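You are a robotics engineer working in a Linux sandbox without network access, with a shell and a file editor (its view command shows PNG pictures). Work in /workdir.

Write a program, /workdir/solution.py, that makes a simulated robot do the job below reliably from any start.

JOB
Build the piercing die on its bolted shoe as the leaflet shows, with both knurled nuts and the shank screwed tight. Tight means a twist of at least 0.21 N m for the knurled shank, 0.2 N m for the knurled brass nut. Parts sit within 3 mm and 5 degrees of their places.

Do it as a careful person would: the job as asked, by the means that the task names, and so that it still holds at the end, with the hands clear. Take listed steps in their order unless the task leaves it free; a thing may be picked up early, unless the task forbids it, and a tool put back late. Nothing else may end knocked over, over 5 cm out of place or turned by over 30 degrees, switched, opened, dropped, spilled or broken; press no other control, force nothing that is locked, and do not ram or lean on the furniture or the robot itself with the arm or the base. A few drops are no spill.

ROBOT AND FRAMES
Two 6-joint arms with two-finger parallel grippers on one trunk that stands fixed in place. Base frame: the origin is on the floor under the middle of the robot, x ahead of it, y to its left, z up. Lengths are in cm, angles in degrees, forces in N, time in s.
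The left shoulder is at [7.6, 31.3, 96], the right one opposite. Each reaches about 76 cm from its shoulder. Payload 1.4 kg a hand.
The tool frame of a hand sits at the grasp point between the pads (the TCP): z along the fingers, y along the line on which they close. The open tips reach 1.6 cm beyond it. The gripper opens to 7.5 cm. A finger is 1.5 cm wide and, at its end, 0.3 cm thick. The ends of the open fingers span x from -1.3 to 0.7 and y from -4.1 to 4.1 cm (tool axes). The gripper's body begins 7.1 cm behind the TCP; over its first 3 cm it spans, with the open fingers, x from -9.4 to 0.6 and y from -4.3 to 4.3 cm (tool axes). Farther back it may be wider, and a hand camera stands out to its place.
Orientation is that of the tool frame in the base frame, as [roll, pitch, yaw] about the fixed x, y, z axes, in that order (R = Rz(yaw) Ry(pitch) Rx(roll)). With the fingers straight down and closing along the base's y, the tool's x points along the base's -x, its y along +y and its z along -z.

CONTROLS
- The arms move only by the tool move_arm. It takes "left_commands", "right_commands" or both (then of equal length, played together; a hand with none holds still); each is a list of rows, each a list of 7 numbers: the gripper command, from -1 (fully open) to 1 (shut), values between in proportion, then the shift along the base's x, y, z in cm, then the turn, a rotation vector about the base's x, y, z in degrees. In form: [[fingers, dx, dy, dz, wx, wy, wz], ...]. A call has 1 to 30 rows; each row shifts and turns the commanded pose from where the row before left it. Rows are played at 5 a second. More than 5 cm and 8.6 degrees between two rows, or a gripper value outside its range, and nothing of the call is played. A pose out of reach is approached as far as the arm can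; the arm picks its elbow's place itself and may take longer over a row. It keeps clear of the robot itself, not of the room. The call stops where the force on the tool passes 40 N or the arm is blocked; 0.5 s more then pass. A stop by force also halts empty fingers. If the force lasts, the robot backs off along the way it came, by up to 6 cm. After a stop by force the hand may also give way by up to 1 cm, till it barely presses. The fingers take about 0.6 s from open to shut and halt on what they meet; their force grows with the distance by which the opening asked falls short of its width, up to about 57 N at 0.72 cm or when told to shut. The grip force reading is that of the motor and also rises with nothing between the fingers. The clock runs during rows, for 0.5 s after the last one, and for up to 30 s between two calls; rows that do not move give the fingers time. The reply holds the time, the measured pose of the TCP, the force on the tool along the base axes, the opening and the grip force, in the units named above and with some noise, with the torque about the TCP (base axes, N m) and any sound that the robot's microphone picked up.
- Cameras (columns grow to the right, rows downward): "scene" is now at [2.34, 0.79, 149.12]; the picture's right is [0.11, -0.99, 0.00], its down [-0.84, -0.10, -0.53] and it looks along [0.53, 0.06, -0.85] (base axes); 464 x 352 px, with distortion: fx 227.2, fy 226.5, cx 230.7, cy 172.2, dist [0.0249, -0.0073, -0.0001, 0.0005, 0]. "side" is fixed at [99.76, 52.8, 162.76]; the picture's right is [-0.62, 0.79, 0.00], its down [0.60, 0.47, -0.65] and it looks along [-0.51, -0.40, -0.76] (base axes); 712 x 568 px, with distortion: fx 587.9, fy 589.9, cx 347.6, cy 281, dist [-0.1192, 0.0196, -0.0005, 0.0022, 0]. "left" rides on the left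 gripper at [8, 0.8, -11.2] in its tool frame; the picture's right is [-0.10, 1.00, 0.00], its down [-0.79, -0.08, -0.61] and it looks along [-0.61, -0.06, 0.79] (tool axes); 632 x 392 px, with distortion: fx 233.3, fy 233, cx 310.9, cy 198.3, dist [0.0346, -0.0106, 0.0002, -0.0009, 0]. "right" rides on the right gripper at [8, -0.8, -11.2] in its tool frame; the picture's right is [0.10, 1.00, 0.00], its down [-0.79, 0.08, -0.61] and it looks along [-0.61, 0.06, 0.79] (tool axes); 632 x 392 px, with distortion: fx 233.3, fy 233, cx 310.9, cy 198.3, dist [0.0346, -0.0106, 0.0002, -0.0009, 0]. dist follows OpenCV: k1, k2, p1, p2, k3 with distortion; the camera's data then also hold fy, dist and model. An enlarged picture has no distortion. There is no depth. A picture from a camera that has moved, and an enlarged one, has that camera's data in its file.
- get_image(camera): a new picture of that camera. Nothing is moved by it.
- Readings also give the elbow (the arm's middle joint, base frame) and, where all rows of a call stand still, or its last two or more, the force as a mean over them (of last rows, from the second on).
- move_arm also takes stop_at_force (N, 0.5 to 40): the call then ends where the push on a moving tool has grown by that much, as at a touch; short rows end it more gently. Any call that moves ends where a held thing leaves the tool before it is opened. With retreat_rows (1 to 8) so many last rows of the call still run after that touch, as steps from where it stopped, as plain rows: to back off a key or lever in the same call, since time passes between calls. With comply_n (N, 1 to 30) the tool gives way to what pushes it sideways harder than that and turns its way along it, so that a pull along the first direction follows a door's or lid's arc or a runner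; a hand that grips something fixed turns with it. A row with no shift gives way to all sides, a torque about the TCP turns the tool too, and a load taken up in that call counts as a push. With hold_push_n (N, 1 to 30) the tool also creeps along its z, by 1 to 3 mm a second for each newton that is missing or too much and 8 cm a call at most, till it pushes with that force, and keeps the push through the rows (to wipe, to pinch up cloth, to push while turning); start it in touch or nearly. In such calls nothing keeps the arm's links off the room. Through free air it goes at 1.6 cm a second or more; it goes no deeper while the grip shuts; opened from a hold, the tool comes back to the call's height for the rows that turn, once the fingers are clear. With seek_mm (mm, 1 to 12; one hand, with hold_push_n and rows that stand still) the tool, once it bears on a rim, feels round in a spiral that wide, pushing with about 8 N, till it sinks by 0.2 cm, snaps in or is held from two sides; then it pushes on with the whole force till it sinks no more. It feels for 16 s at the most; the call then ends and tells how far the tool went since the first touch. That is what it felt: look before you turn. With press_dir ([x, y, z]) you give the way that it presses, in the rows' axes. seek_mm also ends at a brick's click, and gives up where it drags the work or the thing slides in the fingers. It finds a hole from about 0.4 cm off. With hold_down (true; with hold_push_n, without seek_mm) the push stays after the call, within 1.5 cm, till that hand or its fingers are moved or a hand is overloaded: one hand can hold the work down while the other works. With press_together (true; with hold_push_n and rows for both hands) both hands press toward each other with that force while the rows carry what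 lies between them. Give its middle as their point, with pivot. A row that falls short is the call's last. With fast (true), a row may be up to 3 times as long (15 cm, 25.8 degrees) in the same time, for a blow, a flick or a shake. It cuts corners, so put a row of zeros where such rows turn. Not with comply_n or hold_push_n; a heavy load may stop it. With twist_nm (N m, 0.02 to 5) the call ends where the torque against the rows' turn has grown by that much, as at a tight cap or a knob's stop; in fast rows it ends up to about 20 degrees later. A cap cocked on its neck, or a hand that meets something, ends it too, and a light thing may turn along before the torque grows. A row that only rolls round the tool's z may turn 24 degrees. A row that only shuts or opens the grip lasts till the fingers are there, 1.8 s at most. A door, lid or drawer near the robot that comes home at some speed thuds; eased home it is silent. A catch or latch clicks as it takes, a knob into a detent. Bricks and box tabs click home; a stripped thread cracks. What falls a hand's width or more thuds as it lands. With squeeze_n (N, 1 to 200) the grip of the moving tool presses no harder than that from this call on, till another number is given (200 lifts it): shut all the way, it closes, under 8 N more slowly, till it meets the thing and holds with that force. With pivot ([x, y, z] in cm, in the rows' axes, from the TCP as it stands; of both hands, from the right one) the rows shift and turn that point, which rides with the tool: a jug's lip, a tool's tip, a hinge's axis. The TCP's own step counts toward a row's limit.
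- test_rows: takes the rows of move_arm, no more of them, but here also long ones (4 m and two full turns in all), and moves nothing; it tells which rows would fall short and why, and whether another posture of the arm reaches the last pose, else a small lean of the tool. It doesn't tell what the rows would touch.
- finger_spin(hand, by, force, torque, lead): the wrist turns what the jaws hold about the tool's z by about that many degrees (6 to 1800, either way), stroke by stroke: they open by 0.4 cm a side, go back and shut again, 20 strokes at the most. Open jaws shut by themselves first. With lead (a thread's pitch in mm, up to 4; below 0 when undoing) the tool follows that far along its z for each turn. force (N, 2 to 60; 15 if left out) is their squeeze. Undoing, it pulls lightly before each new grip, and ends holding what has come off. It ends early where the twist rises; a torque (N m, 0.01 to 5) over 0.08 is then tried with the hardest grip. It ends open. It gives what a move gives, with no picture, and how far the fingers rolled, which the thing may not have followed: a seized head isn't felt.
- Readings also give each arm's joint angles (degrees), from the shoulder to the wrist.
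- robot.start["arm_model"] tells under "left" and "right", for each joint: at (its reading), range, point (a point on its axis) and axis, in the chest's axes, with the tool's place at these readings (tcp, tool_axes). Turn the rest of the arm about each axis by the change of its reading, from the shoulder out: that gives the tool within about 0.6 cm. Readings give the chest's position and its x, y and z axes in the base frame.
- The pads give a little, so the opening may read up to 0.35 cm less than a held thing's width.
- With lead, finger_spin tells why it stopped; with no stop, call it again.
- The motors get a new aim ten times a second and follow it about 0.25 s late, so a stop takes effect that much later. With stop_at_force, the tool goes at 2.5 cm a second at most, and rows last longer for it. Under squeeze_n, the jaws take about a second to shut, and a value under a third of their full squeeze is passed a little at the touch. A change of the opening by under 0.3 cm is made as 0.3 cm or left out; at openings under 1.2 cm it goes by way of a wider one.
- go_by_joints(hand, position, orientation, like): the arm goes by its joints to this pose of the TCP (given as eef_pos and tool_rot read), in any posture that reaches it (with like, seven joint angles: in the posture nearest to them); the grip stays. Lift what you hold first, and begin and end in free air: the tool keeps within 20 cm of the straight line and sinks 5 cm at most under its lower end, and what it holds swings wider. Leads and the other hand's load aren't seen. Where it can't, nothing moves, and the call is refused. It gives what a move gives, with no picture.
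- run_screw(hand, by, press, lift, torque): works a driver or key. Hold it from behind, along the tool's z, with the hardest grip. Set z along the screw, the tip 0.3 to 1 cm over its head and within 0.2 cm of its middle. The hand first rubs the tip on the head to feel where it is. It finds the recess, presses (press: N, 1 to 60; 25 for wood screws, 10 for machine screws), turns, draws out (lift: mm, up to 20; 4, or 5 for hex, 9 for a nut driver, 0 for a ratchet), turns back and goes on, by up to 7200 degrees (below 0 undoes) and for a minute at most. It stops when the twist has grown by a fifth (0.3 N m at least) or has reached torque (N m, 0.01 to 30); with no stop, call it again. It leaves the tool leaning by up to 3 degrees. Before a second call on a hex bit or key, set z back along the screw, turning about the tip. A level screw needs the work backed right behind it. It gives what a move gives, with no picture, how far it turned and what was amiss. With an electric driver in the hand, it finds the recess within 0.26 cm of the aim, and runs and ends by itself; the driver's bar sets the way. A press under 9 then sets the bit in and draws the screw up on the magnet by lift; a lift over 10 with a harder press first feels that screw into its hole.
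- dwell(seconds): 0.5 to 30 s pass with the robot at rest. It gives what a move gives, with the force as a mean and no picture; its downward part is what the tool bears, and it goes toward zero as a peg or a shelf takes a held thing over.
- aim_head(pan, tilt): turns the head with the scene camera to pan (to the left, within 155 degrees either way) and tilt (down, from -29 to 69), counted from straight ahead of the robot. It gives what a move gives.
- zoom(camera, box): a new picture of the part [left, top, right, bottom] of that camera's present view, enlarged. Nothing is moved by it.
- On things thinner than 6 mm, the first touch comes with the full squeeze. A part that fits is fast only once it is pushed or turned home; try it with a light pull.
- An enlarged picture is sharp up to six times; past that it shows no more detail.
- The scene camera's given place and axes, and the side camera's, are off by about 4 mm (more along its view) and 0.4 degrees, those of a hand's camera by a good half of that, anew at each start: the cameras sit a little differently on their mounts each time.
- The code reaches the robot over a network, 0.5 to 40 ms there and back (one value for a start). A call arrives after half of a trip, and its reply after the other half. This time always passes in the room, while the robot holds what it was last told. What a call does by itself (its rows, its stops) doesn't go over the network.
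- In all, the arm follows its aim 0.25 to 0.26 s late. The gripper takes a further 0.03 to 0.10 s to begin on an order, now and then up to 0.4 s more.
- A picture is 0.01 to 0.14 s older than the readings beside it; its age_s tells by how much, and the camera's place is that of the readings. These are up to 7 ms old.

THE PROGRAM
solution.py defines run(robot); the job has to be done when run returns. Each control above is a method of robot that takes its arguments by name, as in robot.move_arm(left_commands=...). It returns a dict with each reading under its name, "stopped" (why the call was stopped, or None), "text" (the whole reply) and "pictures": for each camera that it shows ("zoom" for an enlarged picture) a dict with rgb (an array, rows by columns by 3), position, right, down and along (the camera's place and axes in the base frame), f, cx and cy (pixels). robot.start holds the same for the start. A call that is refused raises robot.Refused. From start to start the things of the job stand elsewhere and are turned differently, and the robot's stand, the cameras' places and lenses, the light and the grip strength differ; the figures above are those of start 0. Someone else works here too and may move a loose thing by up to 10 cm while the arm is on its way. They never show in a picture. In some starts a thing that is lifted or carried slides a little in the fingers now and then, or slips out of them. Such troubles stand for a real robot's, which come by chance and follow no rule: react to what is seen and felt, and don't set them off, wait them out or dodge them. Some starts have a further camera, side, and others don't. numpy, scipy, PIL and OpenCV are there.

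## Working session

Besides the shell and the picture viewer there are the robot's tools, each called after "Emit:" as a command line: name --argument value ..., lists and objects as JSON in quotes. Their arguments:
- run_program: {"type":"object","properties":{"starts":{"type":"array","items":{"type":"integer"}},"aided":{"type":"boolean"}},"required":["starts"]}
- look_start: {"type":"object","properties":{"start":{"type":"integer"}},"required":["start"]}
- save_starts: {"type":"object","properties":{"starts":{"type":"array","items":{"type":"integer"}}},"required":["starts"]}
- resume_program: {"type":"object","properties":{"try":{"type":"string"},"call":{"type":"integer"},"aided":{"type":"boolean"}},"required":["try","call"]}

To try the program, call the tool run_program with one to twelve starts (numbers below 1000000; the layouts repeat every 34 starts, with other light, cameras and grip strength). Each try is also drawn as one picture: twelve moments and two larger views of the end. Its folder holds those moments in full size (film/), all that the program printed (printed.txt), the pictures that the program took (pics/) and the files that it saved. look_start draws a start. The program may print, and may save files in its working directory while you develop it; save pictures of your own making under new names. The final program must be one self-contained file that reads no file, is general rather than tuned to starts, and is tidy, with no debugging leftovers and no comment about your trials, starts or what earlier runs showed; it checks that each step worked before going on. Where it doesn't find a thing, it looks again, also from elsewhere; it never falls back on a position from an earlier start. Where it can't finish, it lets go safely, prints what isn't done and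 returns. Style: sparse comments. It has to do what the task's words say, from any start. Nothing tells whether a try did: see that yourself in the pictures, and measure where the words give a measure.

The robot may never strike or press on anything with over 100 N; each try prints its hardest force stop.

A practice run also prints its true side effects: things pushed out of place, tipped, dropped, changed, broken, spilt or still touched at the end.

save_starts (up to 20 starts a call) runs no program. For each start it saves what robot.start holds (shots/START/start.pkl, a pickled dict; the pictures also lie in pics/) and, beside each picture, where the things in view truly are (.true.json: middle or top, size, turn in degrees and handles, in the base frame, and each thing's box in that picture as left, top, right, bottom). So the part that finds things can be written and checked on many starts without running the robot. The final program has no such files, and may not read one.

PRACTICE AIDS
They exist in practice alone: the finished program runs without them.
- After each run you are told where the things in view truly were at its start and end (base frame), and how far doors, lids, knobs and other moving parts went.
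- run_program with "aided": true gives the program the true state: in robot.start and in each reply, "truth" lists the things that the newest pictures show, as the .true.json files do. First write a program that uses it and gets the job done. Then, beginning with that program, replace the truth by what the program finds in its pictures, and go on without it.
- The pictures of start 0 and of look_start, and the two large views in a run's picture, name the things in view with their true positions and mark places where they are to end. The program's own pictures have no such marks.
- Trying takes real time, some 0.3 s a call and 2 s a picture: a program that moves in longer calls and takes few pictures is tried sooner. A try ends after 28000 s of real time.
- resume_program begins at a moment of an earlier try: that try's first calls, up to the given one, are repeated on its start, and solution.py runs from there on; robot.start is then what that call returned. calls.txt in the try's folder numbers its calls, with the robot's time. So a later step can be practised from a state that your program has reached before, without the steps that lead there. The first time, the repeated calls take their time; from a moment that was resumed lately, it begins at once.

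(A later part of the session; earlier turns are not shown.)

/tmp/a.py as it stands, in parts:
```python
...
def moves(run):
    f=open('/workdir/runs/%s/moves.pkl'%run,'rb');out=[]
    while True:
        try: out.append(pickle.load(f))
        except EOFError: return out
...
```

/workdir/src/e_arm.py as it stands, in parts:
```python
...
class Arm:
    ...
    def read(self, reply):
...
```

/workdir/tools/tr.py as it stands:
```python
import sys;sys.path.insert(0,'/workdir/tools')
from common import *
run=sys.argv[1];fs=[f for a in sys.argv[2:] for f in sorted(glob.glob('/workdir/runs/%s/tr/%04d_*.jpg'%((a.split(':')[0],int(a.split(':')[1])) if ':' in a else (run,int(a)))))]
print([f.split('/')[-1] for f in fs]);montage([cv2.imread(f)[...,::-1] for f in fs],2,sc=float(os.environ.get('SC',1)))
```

View /workdir/pics/m.png

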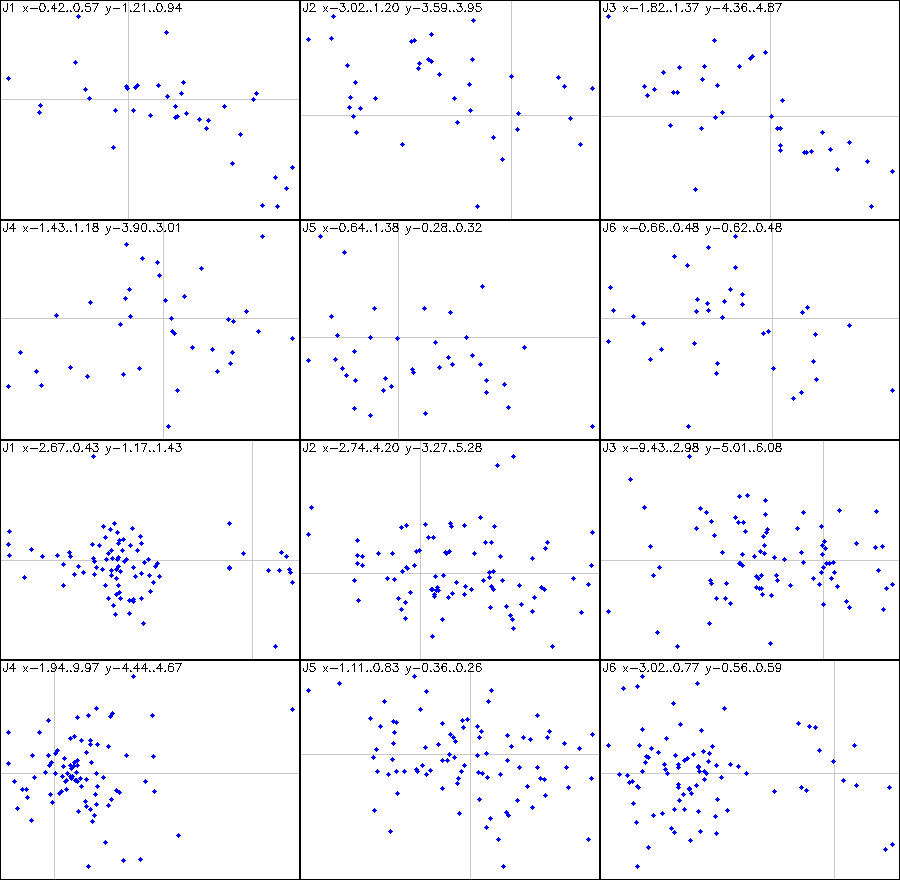

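```bash
cd /workdir; python3 /tmp/a.py 011_start2 0 120 | cut -c1-200
```

```text
l 4 12 1 daim [43.78 -5.72  1.56  4.07 -0.98 38.84] dq [43.35 -5.39  1.63  3.37 -0.79 38.55] lag [ 0.43 -0.33 -0.07  0.7  -0.19  0.29]
r 6 12 1 daim [-54.86  -6.51   2.13   3.81   1.49 -27.76] dq [-55.24  -5.99   1.92   3.16   1.11 -26.66] lag [ 0.39 -0.49  0.19  0.65  0.38 -1.11]
l 18 24 1 daim [-114.28   57.55  -55.41   -0.51    1.78  -61.36] dq [-113.66   55.26  -53.01   -0.67    0.93  -60.64] lag [-0.25  1.96 -2.47  0.86  0.65 -0.47]
l 21  9 1 daim [ -4.66  -9.28  18.82 -14.07  -2.69  59.07] dq [ -4.66  -5.82  15.23 -12.23  -1.72  57.86] lag [-0.25 -1.5   1.12 -0.98 -0.31  0.74]
l 23  9 1 daim [  1.92  12.55 -17.62  13.91  -8.54  53.93] dq [  1.42  10.73 -17.18  13.16  -8.32  53.98] lag [ 0.25  0.32  0.68 -0.23 -0.52  0.68]
l 29 24 1 daim [117.17 -61.46  54.19   0.5   10.13 -52.64] dq [117.24 -60.34  54.25   0.43   9.1  -51.95] lag [ 0.18 -0.81  0.61 -0.15  0.51 -0.01]
r 34 24 1 daim [114.13  59.49 -59.     1.3   -1.76  61.48] dq [114.46  59.41 -59.6    1.86  -1.09  60.13] lag [ 0.09 -0.34  0.76 -0.06 -0.28  0.41]
r 37  9 1 daim [  3.81  -9.21  20.68 -13.34   2.95 -63.25] dq [  3.57  -7.81  20.06 -12.47   2.31 -62.35] lag [ 0.32 -1.75  1.38 -0.93  0.35 -0.49]
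r 40  9 1 daim [  3.23  -1.17   1.28  -0.34   0.23 -58.01] dq [  3.3   -1.85   2.34  -1.04   0.48 -57.9 ] lag [ 0.26 -1.07  0.32 -0.23  0.1  -0.59]
r 45 23 1 daim [-121.04  -48.75   36.31   12.78   -2.59   60.43] dq [-120.7   -48.38   35.26   12.12   -2.41   59.5 ] lag [-0.09 -1.44  1.37  0.44 -0.08  0.33]
l 48 13 1 daim [-57.2   42.09  -5.78 -36.78  -2.95  70.22] dq [-56.77  40.21  -4.43 -36.38  -2.2   69.34] lag [-0.25  1.34 -0.9  -0.64 -0.34  0.77]
l 49  1 1 daim [ 1.15 -2.9   6.2  -5.59  2.66 -1.53] dq [ 0.6  -0.15  4.85 -5.41  1.84 -0.56] lag [ 0.3  -1.41  0.44 -0.82  0.48 -0.2 ]
l 50  4 1 daim [-1.04  5.03  1.17 -3.84  0.11 -0.12] dq [-0.65  3.08  0.6  -3.53  0.16 -0.06] lag [-0.09  0.54  1.01 -1.13  0.42 -0.26]
l 51  1 1 daim [ 0.92 -2.52 -1.01  1.5  -0.43  0.5 ] dq [ 0.43 -0.45  0.1   0.17 -0.07 -0.02] lag [ 0.4  -1.53 -0.1   0.21  0.07  0.27]
l 52  1 1 daim [ 0.45  1.26  0.1  -0.57 -1.57 -0.64] dq [ 0.43  0.15 -0.04 -0.1  -0.85 -0.  ] lag [ 0.41 -0.42  0.05 -0.26 -0.64 -0.37]
l 53  1 1 daim [0. 0. 0. 0. 0. 0.] dq [ 0.04 -0.07  0.05 -0.17 -0.08 -0.03] lag [ 0.37 -0.35 -0.01 -0.09 -0.56 -0.33]
l 54  4 1 daim [-0.25 -5.31 -2.09  5.85  0.5   0.53] dq [-0.19 -3.02 -0.94  4.83  0.24  0.07] lag [ 0.31 -2.65 -1.16  0.94 -0.31  0.13]
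l 61 30 1 daim [ -67.18   31.75  -80.33   51.41    1.19 -120.13] dq [ -65.4    26.82  -73.03   42.38    0.08 -117.45] lag [-1.47  2.28 -8.46  9.97  0.8  -2.56]
l 62  3 1 daim [ -0.    -3.43  20.62 -15.2    0.02   0.  ] dq [-0.17 -1.45 14.48 -6.66  0.18  0.08] lag [-1.3   0.3  -2.32  1.44  0.64 -2.63]
l 63  3 1 daim [-1.71 -3.82  2.72 -2.49  1.64 -1.51] dq [-1.29 -3.07  4.82 -3.65  1.62 -1.4 ] lag [-1.72 -0.45 -4.42  2.6   0.66 -2.73]
l 64  1 1 daim [-0.51  0.66  0.47 -1.76 -0.53  0.58] dq [-0.39 -0.19  0.37 -0.76  0.09 -0.01] lag [-1.84  0.4  -4.32  1.59  0.05 -2.14]
l 65  1 1 daim [ 0.48 -0.27  0.52 -0.51 -0.74  0.01] dq [ 0.1  -0.23  0.45 -0.28 -0.08  0.  ] lag [-1.46  0.37 -4.25  1.36 -0.61 -2.13]
l 66  1 1 daim [ 0.1  -0.28  0.55 -0.52 -0.35 -0.72] dq [ 0.09  0.09 -0.13  0.12 -0.07 -0.09] lag [-1.45 -0.01 -3.57  0.72 -0.89 -2.76]
l 66  1 1 daim [ 0.09  0.08 -0.11 -0.14 -0.37 -0.15] dq [-0.05 -0.06  0.17 -0.09 -0.15 -0.35] lag [-1.31  0.14 -3.85  0.68 -1.11 -2.56]
l 68  4 1 daim [-0.93  4.59 -5.09  3.77  2.06  1.33] dq [-0.51  2.84 -3.05  1.14  0.81  0.6 ] lag [-1.73  1.89 -5.89  3.32  0.14 -1.83]
l 70  7 1 daim [ 0.39  1.11  8.87 -9.97 -1.38 -0.96] dq [ 0.16  1.52  6.3  -8.41 -0.55 -0.16] lag [-1.51  1.48 -3.32  1.76 -0.69 -2.64]
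l 70  1 1 daim [0. 0. 0. 0. 0. 0.] dq [-0.03 -0.08  0.23 -0.28 -0.16 -0.07] lag [-1.48  1.56 -3.55  2.04 -0.53 -2.57]
l 72  2 1 daim [ 0.12 -4.57 -3.04  4.45  0.36  0.37] dq [ 0.1  -2.91 -3.82  4.75 -0.05  0.03] lag [-1.46 -0.1  -2.77  1.75 -0.12 -2.22]
l 77 22 1 daim [-11.13 -32.45  66.61 -30.79  -1.4  137.29] dq [-11.02 -34.55  65.99 -29.87  -0.97 136.9 ] lag [-1.57  2.   -2.15  0.82 -0.55 -1.84]
l 78  1 1 daim [ 1.5   2.41  2.17 -5.67 -0.79 -1.42] dq [ 1.26  3.16  1.46 -5.36 -0.69 -1.02] lag [-1.33  1.25 -1.43  0.51 -0.65 -2.24]
l 78  1 1 daim [-1.13 -0.63 -1.43  2.43  0.68 -0.47] dq [-0.52  0.01 -0.31  1.81  0.12 -0.41] lag [-1.94  0.62 -2.55  1.14 -0.08 -2.29]
l 79  1 1 daim [ 0.37  0.01 -0.3  -1.11 -0.76  0.35] dq [ 0.15 -0.08 -0.19 -0.42 -0.26  0.07] lag [-1.72  0.71 -2.65  0.45 -0.59 -2.01]
l 80  4 1 daim [ 0.5   2.17  3.44 -5.28 -0.18  1.29] dq [ 0.05  1.08  2.86 -5.36 -0.27  1.09] lag [-1.28  1.79 -2.08  0.52 -0.5  -1.82]
l 81  1 1 daim [-0.29  0.16 -0.62  0.59  0.57 -0.24] dq [ 0.04  0.26 -0.1   0.14  0.01 -0.14] lag [-1.61  1.69 -2.6   0.97  0.06 -1.91]
l 82  1 1 daim [0. 0. 0. 0. 0. 0.] dq [-0.13 -0.01 -0.01  0.01  0.1   0.03] lag [-1.48  1.7  -2.58  0.96 -0.04 -1.94]
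l 84  4 1 daim [-0.08 -6.73 -2.67  7.03  0.18 -0.14] dq [ 0.04 -5.66 -1.6   6.15  0.01 -0.11] lag [-1.6   0.63 -3.66  1.83  0.12 -1.96]
l 86 11 1 daim [ 17.11  29.88 -52.51  25.44   0.14  19.8 ] dq [ 16.77  27.73 -53.23  26.36   0.21  19.51] lag [-1.26  2.79 -2.95  0.91  0.05 -1.68]
l 88  3 1 daim [-1.28  0.95  0.97 -1.72  1.05  0.39] dq [-1.    1.25  0.75 -1.57  0.84  0.45] lag [-1.54  2.48 -2.72  0.76  0.26 -1.74]
l 89  1 1 daim [ 0.16 -0.76 -0.97  0.75  0.32 -1.41] dq [ 0.16 -0.06 -0.01  0.16  0.26 -0.67] lag [-1.54  1.79 -3.68  1.35  0.32 -2.48]
l 90  1 1 daim [ 0.16 -0.1   0.07  0.07 -1.43  1.81] dq [-0.08 -0.04  0.12 -0.11 -0.78  1.11] lag [-1.3   1.73 -3.72  1.52 -0.33 -1.78]
l 90  1 1 daim [-0.08 -0.03  0.08 -0.05  1.51 -0.35] dq [ 0.03  0.11 -0.23  0.12  0.73 -0.06] lag [-1.41  1.59 -3.41  1.36  0.45 -2.07]
l 91  1 1 daim [ 0.03  0.12 -0.24  0.11 -0.53 -0.97] dq [ 0.05 -0.11  0.05  0.04 -0.12 -0.55] lag [-1.44  1.82 -3.7   1.43  0.05 -2.49]
l 92  4 1 daim [ 0.8   1.48  2.5  -3.06 -1.56 -0.08] dq [ 0.4   1.02  1.58 -2.53 -0.85  0.03] lag [-1.03  2.29 -2.79  0.9  -0.66 -2.6 ]
l 93  1 1 daim [0. 0. 0. 0. 0. 0.] dq [-0.02 -0.13  0.26  0.04 -0.15  0.02] lag [-1.02  2.41 -3.05  0.86 -0.51 -2.61]
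l 94  2 1 daim [-0.37 -3.27 -3.14  4.49  0.46  0.51] dq [-0.27 -1.06 -2.69  3.84 -0.02  0.07] lag [-1.12  0.21 -3.5   1.51 -0.02 -2.17]
l 98 15 1 daim [ 20.56  -6.28  21.27 -12.67  -1.2  -93.  ] dq [ 21.14  -6.77  18.21 -11.62  -0.77 -93.09] lag [-1.7   0.7  -0.45  0.45 -0.45 -2.09]
l 99  1 1 daim [-1.08  1.15  1.76 -2.95  1.86  0.96] dq [-0.49  1.28  1.36 -2.56  1.33  0.38] lag [-2.29  0.57 -0.05  0.06  0.08 -1.5 ]
l 100  1 1 daim [ 0.3  -0.86 -0.81  0.71 -1.44 -0.29] dq [-0.01 -0.14  0.09  0.07 -0.83 -0.09] lag [-1.98 -0.14 -0.95  0.7  -0.53 -1.7 ]
l 101  3 1 daim [-0.39  2.25  1.85 -3.38  1.32 -0.54] dq [-0.24  1.31  0.79 -2.48  0.59 -0.16] lag [-2.13  0.79  0.11 -0.2   0.2  -2.08]
l 102  1 1 daim [ 0.2  -1.09  0.31 -0.4  -0.37 -0.36] dq [ 0.12  0.02  0.36 -0.49 -0.1  -0.62] lag [-2.06 -0.32  0.06 -0.11 -0.06 -1.82]
l 103  1 1 daim [0. 0. 0. 0. 0. 0.] dq [-0.06 -0.07  0.27 -0.39  0.05  0.06] lag [-1.99 -0.25 -0.21  0.28 -0.11 -1.88]
l 104  4 1 daim [ 0.07 -4.42 -2.99  6.02 -0.01  0.2 ] dq [-0.03 -3.26 -2.33  5.18 -0.01  0.12] lag [-1.9  -1.4  -0.87  1.13 -0.11 -1.8 ]
l 109 22 1 daim [-26.72  13.71 -25.32  14.61  -1.07 -82.03] dq [-27.23  10.21 -24.15  14.77  -1.13 -80.97] lag [-1.39  2.1  -2.03  0.97 -0.05 -2.86]
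l 111  3 1 daim [ 1.2   0.75  0.6  -1.53  1.81 -0.27] dq [ 0.99  1.1   0.27 -1.23  1.42 -0.63] lag [-1.18  1.75 -1.71  0.67  0.33 -2.51]
l 112  1 1 daim [-0.13 -0.74 -1.06  0.77 -2.3   1.61] dq [ 0.07 -0.08 -0.21  0.48 -1.67  0.57] lag [-1.37  1.08 -2.56  0.96 -0.31 -1.47]
l 113  1 1 daim [ 0.08 -0.09 -0.19  0.46 -0.32 -2.17] dq [ 0.04 -0.09 -0.06 -0.09 -0.26 -1.22] lag [-1.34  1.08 -2.69  1.51 -0.37 -2.41]
l 113  1 1 daim [ 0.03 -0.06 -0.1  -0.07  0.49  2.2 ] dq [-0.01  0.14  0.06 -0.28  0.07  1.61] lag [-1.3   0.88 -2.84  1.72  0.06 -1.82]
l 114  1 1 daim [-0.01  0.14  0.06 -0.27  0.07  0.52] dq [ 0.03 -0.09  0.16 -0.31 -0.01  0.28] lag [-1.34  1.1  -2.94  1.75  0.14 -1.58]
l 116  4 1 daim [-0.97 -1.32  3.67 -3.8   1.53 -1.91] dq [-0.64 -0.51  3.   -3.07  0.84 -0.85] lag [-1.67  0.3  -2.26  1.02  0.83 -2.64]
l 117  1 1 daim [0. 0. 0. 0. 0. 0.] dq [-0.04 -0.14  0.44 -0.3   0.    0.04] lag [-1.64  0.44 -2.7   1.31  0.83 -2.68]
l 118  2 1 daim [ 0.33 -1.73 -2.87  4.15 -0.66  0.58] dq [ 0.18 -0.96 -3.06  3.89 -0.06  0.02] lag [-1.49 -0.33 -2.52  1.57  0.22 -2.12]
```

```bash
cd /workdir; cat src/x_exp.py; cat src/exp3.py | head -60; ls runs; python3 -c "
import pickle
s=pickle.load(open('shots/0/start.pkl','rb'));print(s['arm_model']['left'])"
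```

```text
def run(robot):
    robot = Counted(robot)
    try:
        job = Job(robot)
        for arm in job.arms: arm.find_fingers()
        job.survey()
        mode = int(os.getcwd().split('start')[-1])
        arm = job.arms[0 if job.shoe.position[1] > -3 else 1]
        job.get_bearings(arm)
        REC = []
        def look(tag, path=None):
            hand = arm.hand(); hand.give = hand.give + leeway(.25, .8)
            view = arm.picture(job.shoe.middle, 20)
            s = lock_on([view], [job.shoe], [hand], hand); refine([view], [job.shoe], [hand], (2, 1.5, 1.5), hand)
            REC.append(dict(tag=tag, q=arm.q.copy(), way=arm.way.copy(), true=hand.pose, spread=hand.spread, s=s, force=arm.force, path=path, play=arm.play.copy(), side=arm.side, aim=arm.aim.copy()))
            pickle.dump(REC, open('rec.pkl', 'wb'))
            note(tag, '%.2f' % s, offset(hand), arm.force)
        T = flat(*job.shoe.position[:2], 84, heading(job.shoe.position - base_of(arm.side)) + 10) @ hinge(1, -10) @ DOWN @ frame((1.5, 0, 0))
        q0 = arm.joints_for(T)
        job.travel(arm, q0, 7.5)
        look('start')
        for j in range(6):
            for d in (1, -1, 1):
                goal = arm.q + np.eye(6)[j] * d * (1.2 if j < 3 else 2)
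                arm.follow([goal]); look('j%d %d' % (j, d), [goal])
            for k in range(3):
                goal = arm.q - np.eye(6)[j] * (.25 if j < 3 else .5)
                arm.follow([goal]); look('j%d small' % j, [goal])
        arm.set_opening(0)
        T = job.shoe.pose @ flat(0, 0, 2.39 + 1.6 + .5, heading(job.shoe.position - base_of(arm.side)) - heading(job.shoe.pose[:3, 0])) @ hinge(1, -10) @ DOWN
        arm.glide(shifted(T, 5 * Z)); arm.glide(T)
        look('hover')
        for k in range(6):
            arm.aim0 = arm.aim.copy()
            rows = [[1., 0, 0, -.35, 0, 0, 0]]
            arm.send(rows); look('press%d' % k)
        checkpoint(job)
    except Exception:
        traceback.print_exc(file=sys.stdout)
sys.stdout=open('log.txt','w',buffering=1)
def run(robot):
    L,R=A(robot,'left'),A(robot,'right')
    both(L,R,fk(1,[70,0,100,80,0,0]),fk(-1,[-70,0,100,80,0,0]))
    r=robot.aim_head(pan=0,tilt=57)
    c=robot.get_image(camera='scene')['pictures']['scene']
    gx,gy=np.meshgrid(np.linspace(20,76,15),np.linspace(-72,76,38))
    uv=project(c,np.c_[gx.ravel(),gy.ravel(),np.full(gx.size,75.)])
    z=1100/c['f']; w,h=464/z,352/z
    y=uv[:,1].min()-4;n=0
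    while y<uv[:,1].max():
        sel=uv[(uv[:,1]>y-4)&(uv[:,1]<y+h+4)]
        x0,x1=max(0,sel[:,0].min()),min(464,sel[:,0].max())
        k=int(np.ceil((x1-x0-4)/(w-4)))
        for x in np.linspace(x0,x1-w,k):
            robot.zoom(camera='scene',box=[float(x),float(y),float(x+w),float(y+h)]);n+=1
        y+=h-4
    mode=int(os.getcwd().split('start')[-1]);REC=[]
    def keep(A,tag,pic):
        REC.append(dict(tag=tag,hand=A.h,read=A.read(),width=A.last[A.h+'_gripper_width'],cmd=(A.p,A.R),pic=pic));pickle.dump(REC,open('rec.pkl','wb'))
    if mode==6:
        along=c['along']
        def headshot(tag,size=11,dz=-3):
            P=L.p+L.R@[-2,0,dz];u,v=project(c,P)[0];w=size*c['f']/((P-c['position'])@along)
            keep(L,tag,robot.zoom(camera='scene',box=[float(x) for x in(u-w*.66,v-w/2,u+w*.66,v+w/2)])['pictures']['zoom'])
        p=np.array([44,14,104.]);v=(p-c['position'])/np.linalg.norm(p-c['position'])
        zt=np.array([.6,-.8,0]);zt-=v*(v@zt);zt/=np.linalg.norm(zt)
        for tag,yt in (('side',v),('front',np.cross(zt,v)),('side2',-v),('back',-np.cross(zt,v))):
            Rt=np.c_[np.cross(yt,zt),yt,zt];q=ik(1,p,Rt);print(tag,q)
            if q is None or abs(q[5])>117 or abs(q[3])>87 or abs(q[4])>87: continue
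            L.g=-1;L.go(p,Rt,tag,still=3);headshot(tag,8,-1.5);headshot(tag,30,-9)
            L.g=1;L.go(p,Rt,tag,still=4);headshot(tag,8,-1.5)
        return
    if mode>11: return
    # shoe by colour, then views of it from both hands
    gx,gy=np.meshgrid(np.arange(38,58,.5),np.arange(-30,30,.5),indexing='ij')
    uv=project(c,np.c_[gx.ravel(),gy.ravel(),np.full(gx.size,76.)]).reshape(gx.shape+(2,)).astype(np.float32)
    o=cv2.remap(c['rgb'],uv,None,cv2.INTER_LINEAR).astype(np.float32)
    m=((o[...,2]>o[...,0])&(o[...,1]>o[...,0])&(o[...,2]<1.3*o[...,1])&(o[...,1]>50)).astype(np.float32)
    i=np.unravel_index(cv2.blur(m,(46,17)).argmax(),m.shape);S=np.array([gx[i],gy[i],76.5]);print('shoe',S)
    rng=np.random.default_rng(mode)
    for Ar in (L,R):
        s=Ar.side;az=np.degrees(np.arctan2(S[1]-30*s,S[0]-6));n=0
        Ar.go(*fk(s,[az,5,100,70,0,0]))
        for k in range(200):
            yaw=az+(-90+22*n)+rng.uniform(-10,10);tilt=rng.choice([0,0,10,20,30]);d=rng.uniform(20,30)
            Rt=down(yaw,tilt);p=S+[0,rng.uniform(-6,6),0]-Rt@(np.array([8,.8*s,-11.2])+d*np.array([-.61,-.06*s,.79]))
            p[2]=max(p[2],89 if s>0 else 85)+tilt*.1
            q=ik(s,p,Rt)
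            if q is None or q[2]<30 or abs(q[5])>115 or q[3]>86: continue
            Ar.go(p,Rt,'shoe')
            keep(Ar,'shoe',robot.zoom(camera=Ar.h,box=[79,10,553,304])['pictures']['zoom']);n+=1
            if n==9:break
        Ar.go(*fk(s,[az,5,100,70,0,0]));Ar.go(*fk(s,[70*s,0,100,80,0,0]))
001_start0
003_start0
004_start0
004_start1
004_start2
004_start3
004_start4
004_start5
005_start0
005_start34
006_start10
006_start11
006_start12
006_start13
006_start6
006_start7
006_start8
006_start9
007_start0
007_start1
007_start2
007_start3
008_start0
009_start0
009_start2
009_start6
009_start7
010_start2
010_start6
010_start7
011_start0
011_start2
011_start6
011_start7
{'at': [-39.01, 5.18, 0.0, 97.83, 77.16, 91.17, -38.82], 'range': [[-148.0, 173.0], [-88.0, 118.0], [0.0, 0.0], [2.0, 175.0], [-88.0, 88.0], [2.0, 178.0], [-118.0, 118.0]], 'point': [[6.0, 30.0, -4.09], [7.56, 31.26, 0.0], [7.56, 31.26, 0.0], [9.41, 32.76, 26.29], [29.01, 48.63, 26.62], [32.06, 51.11, 19.21], [28.94, 48.67, 15.69]], 'axis': [[0.0, 0.0, -1.0], [-0.6294, 0.7771, 0.0], [0.0, 0.0, 0.0], [-0.6294, 0.7771, 0.0], [-0.6294, 0.7771, 0.0], [0.7771, 0.6294, -0.0031], [0.0152, -0.0139, 0.9998]], 'slides': [False, False, False, False, False, False, False], 'tcp': [24.34, 48.84, 2.66], 'tool_axes': [[-0.9999, -0.0033, 0.0151], [-0.0031, 0.9999, 0.0139], [-0.0152, 0.0139, -0.9998]]}
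```

```bash
cd /workdir; cat > /tmp/c.py <<'E'
exec(open('/tmp/a.py').read().split("if __name__")[0])
for run in ['011_start6','011_start2']:
    M=moves(run)
    for k,(name,kw,r) in enumerate(M):
        if name=='finger_spin' and M[k-1][0]!='finger_spin':
            print(run,[l for l in M[k-1][2]['text'].split('\n') if l.startswith(('t:','right'))]);print(r['text']);print({a:b for a,b in r.items() if a not in M[k-1][2]})
E
python3 /tmp/c.py | cut -c1-420 | grep -v "^left\|^chest\|^head"
```

```text
011_start6 ['t: 469.3', 'right_eef_pos: [45.23, -8.49, 82.9]', 'right_tool_rot: [179.9, 0.0, -79.8]', 'right_ft_force: [4.9, 2.3, -0.8]', 'right_moment: [-0.07, 0.04, 0.05]', 'right_gripper_width: 2.36', 'right_grasp_force: 49.3', 'right_joint angles: [33.9, 49.1, 0.0, 69.2, 61.8, 89.9, -66.3]', 'right_elbow: [24.21, -17.81, 113.32]', "right joints allow a turn about the tool's z of: [190.0, -50.0]"]
t: 509.3
right_eef_pos: [45.53, -7.77, 81.42]
right_tool_rot: [-180.0, -1.9, 87.4]
right_ft_force: [0.1, -0.4, -0.4]
right_moment: [0.01, -0.06, 0.16]
right_gripper_width: 2.39
right_grasp_force: 12.5
right_joint angles: [23.7, 42.3, 0.0, 85.3, 51.5, 88.3, 116.3]
right_elbow: [24.1, -21.99, 115.51]
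fingers rolled: 173.0
strokes: 5
stopped: the arm has no room for the strokes
{'fingers rolled': 173.0, 'strokes': 5}
011_start6 ['t: 569.6', 'right_eef_pos: [44.67, -0.63, 82.68]', 'right_tool_rot: [-179.7, 0.4, 112.6]', 'right_ft_force: [4.5, 3.2, 0.9]', 'right_moment: [-0.02, 0.17, -0.1]', 'right_gripper_width: 2.32', 'right_grasp_force: 50.2', 'right_joint angles: [32.2, 53.0, 0.0, 62.5, 64.9, 90.3, 99.6]', 'right_elbow: [25.49, -17.7, 111.89]', "right joints allow a turn about the tool's z of: [10.0, -70.0]"]
t: 586.4
right_eef_pos: [44.72, -1.3, 81.74]
right_tool_rot: [-179.3, 0.8, 95.8]
right_ft_force: [0.6, 0.2, 0.8]
right_moment: [-0.05, 0.02, 0.2]
right_gripper_width: 2.43
right_grasp_force: 14.2
right_joint angles: [32.0, 50.2, 0.0, 69.8, 60.9, 90.4, 116.2]
right_elbow: [24.89, -18.21, 112.9]
fingers rolled: 2.0
strokes: 2
stopped: the arm has no room for the strokes
{'fingers rolled': 2.0, 'strokes': 2}
011_start2 ['t: 262.2', 'right_eef_pos: [44.76, -4.39, 82.62]', 'right_tool_rot: [177.5, 4.4, -99.4]', 'right_ft_force: [7.3, 5.6, -0.5]', 'right_moment: [-0.07, -0.12, 0.0]', 'right_gripper_width: 2.33', 'right_grasp_force: 51.1', 'right_joint angles: [35.5, 56.5, 0.0, 55.6, 66.6, 85.1, -45.1]', 'right_elbow: [25.51, -16.01, 110.62]', "right joints allow a turn about the tool's z of: [170.0, -70.0]"]
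t: 292.9
right_eef_pos: [45.28, -4.64, 81.64]
right_tool_rot: [-178.9, -5.5, 88.6]
right_ft_force: [2.7, 1.9, 0.1]
right_moment: [-0.09, 0.1, 0.03]
right_gripper_width: 2.45
right_grasp_force: 10.0
right_joint angles: [26.1, 44.3, 0.0, 82.2, 51.9, 84.6, 117.6]
right_elbow: [24.42, -21.0, 114.92]
fingers rolled: 153.0
strokes: 5
stopped: the arm has no room for the strokes
{'fingers rolled': 153.0, 'strokes': 5}
011_start2 ['t: 412.8', 'right_eef_pos: [45.07, 4.09, 82.64]', 'right_tool_rot: [-179.7, -1.0, 104.9]', 'right_ft_force: [5.4, 2.1, 0.7]', 'right_moment: [-0.02, 0.17, 0.1]', 'right_gripper_width: 2.35', 'right_grasp_force: 51.1', 'right_joint angles: [36.2, 60.2, 0.0, 49.4, 70.3, 88.9, 111.4]', 'right_elbow: [26.11, -15.32, 109.12]', "right joints allow a turn about the tool's z of: [0.0, -30.0]"]
t: 415.4
right_eef_pos: [45.06, 4.08, 82.61]
right_tool_rot: [-179.5, -1.0, 104.9]
right_ft_force: [-5.9, -5.4, 0.8]
right_mean force: [-5.31, -4.89, 0.37]
right_moment: [0.16, -0.11, 0.01]
right_gripper_width: 2.4
right_grasp_force: 16.7
right_joint angles: [36.2, 60.5, 0.0, 48.8, 70.8, 88.9, 111.3]
right_elbow: [26.11, -15.2, 109.01]
fingers rolled: 0.0
strokes: 0
stopped: the wrist has no room to roll
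{'left_mean force': [0.25, 0.69, -0.13], 'right_mean force': [-5.31, -4.89, 0.37], 'fingers rolled': 0.0, 'strokes': 0}
```

```bash
cd /workdir; SC=.8 python3 tools/tr.py 011_start6 198 580 011_start0:134 011_start0:136 011_start2:308 46
```

```text
['0198_look.jpg', '0580_look.jpg', '0134_look.jpg', '0136_look.jpg', '0308_look.jpg', '0046_seat.jpg']
```

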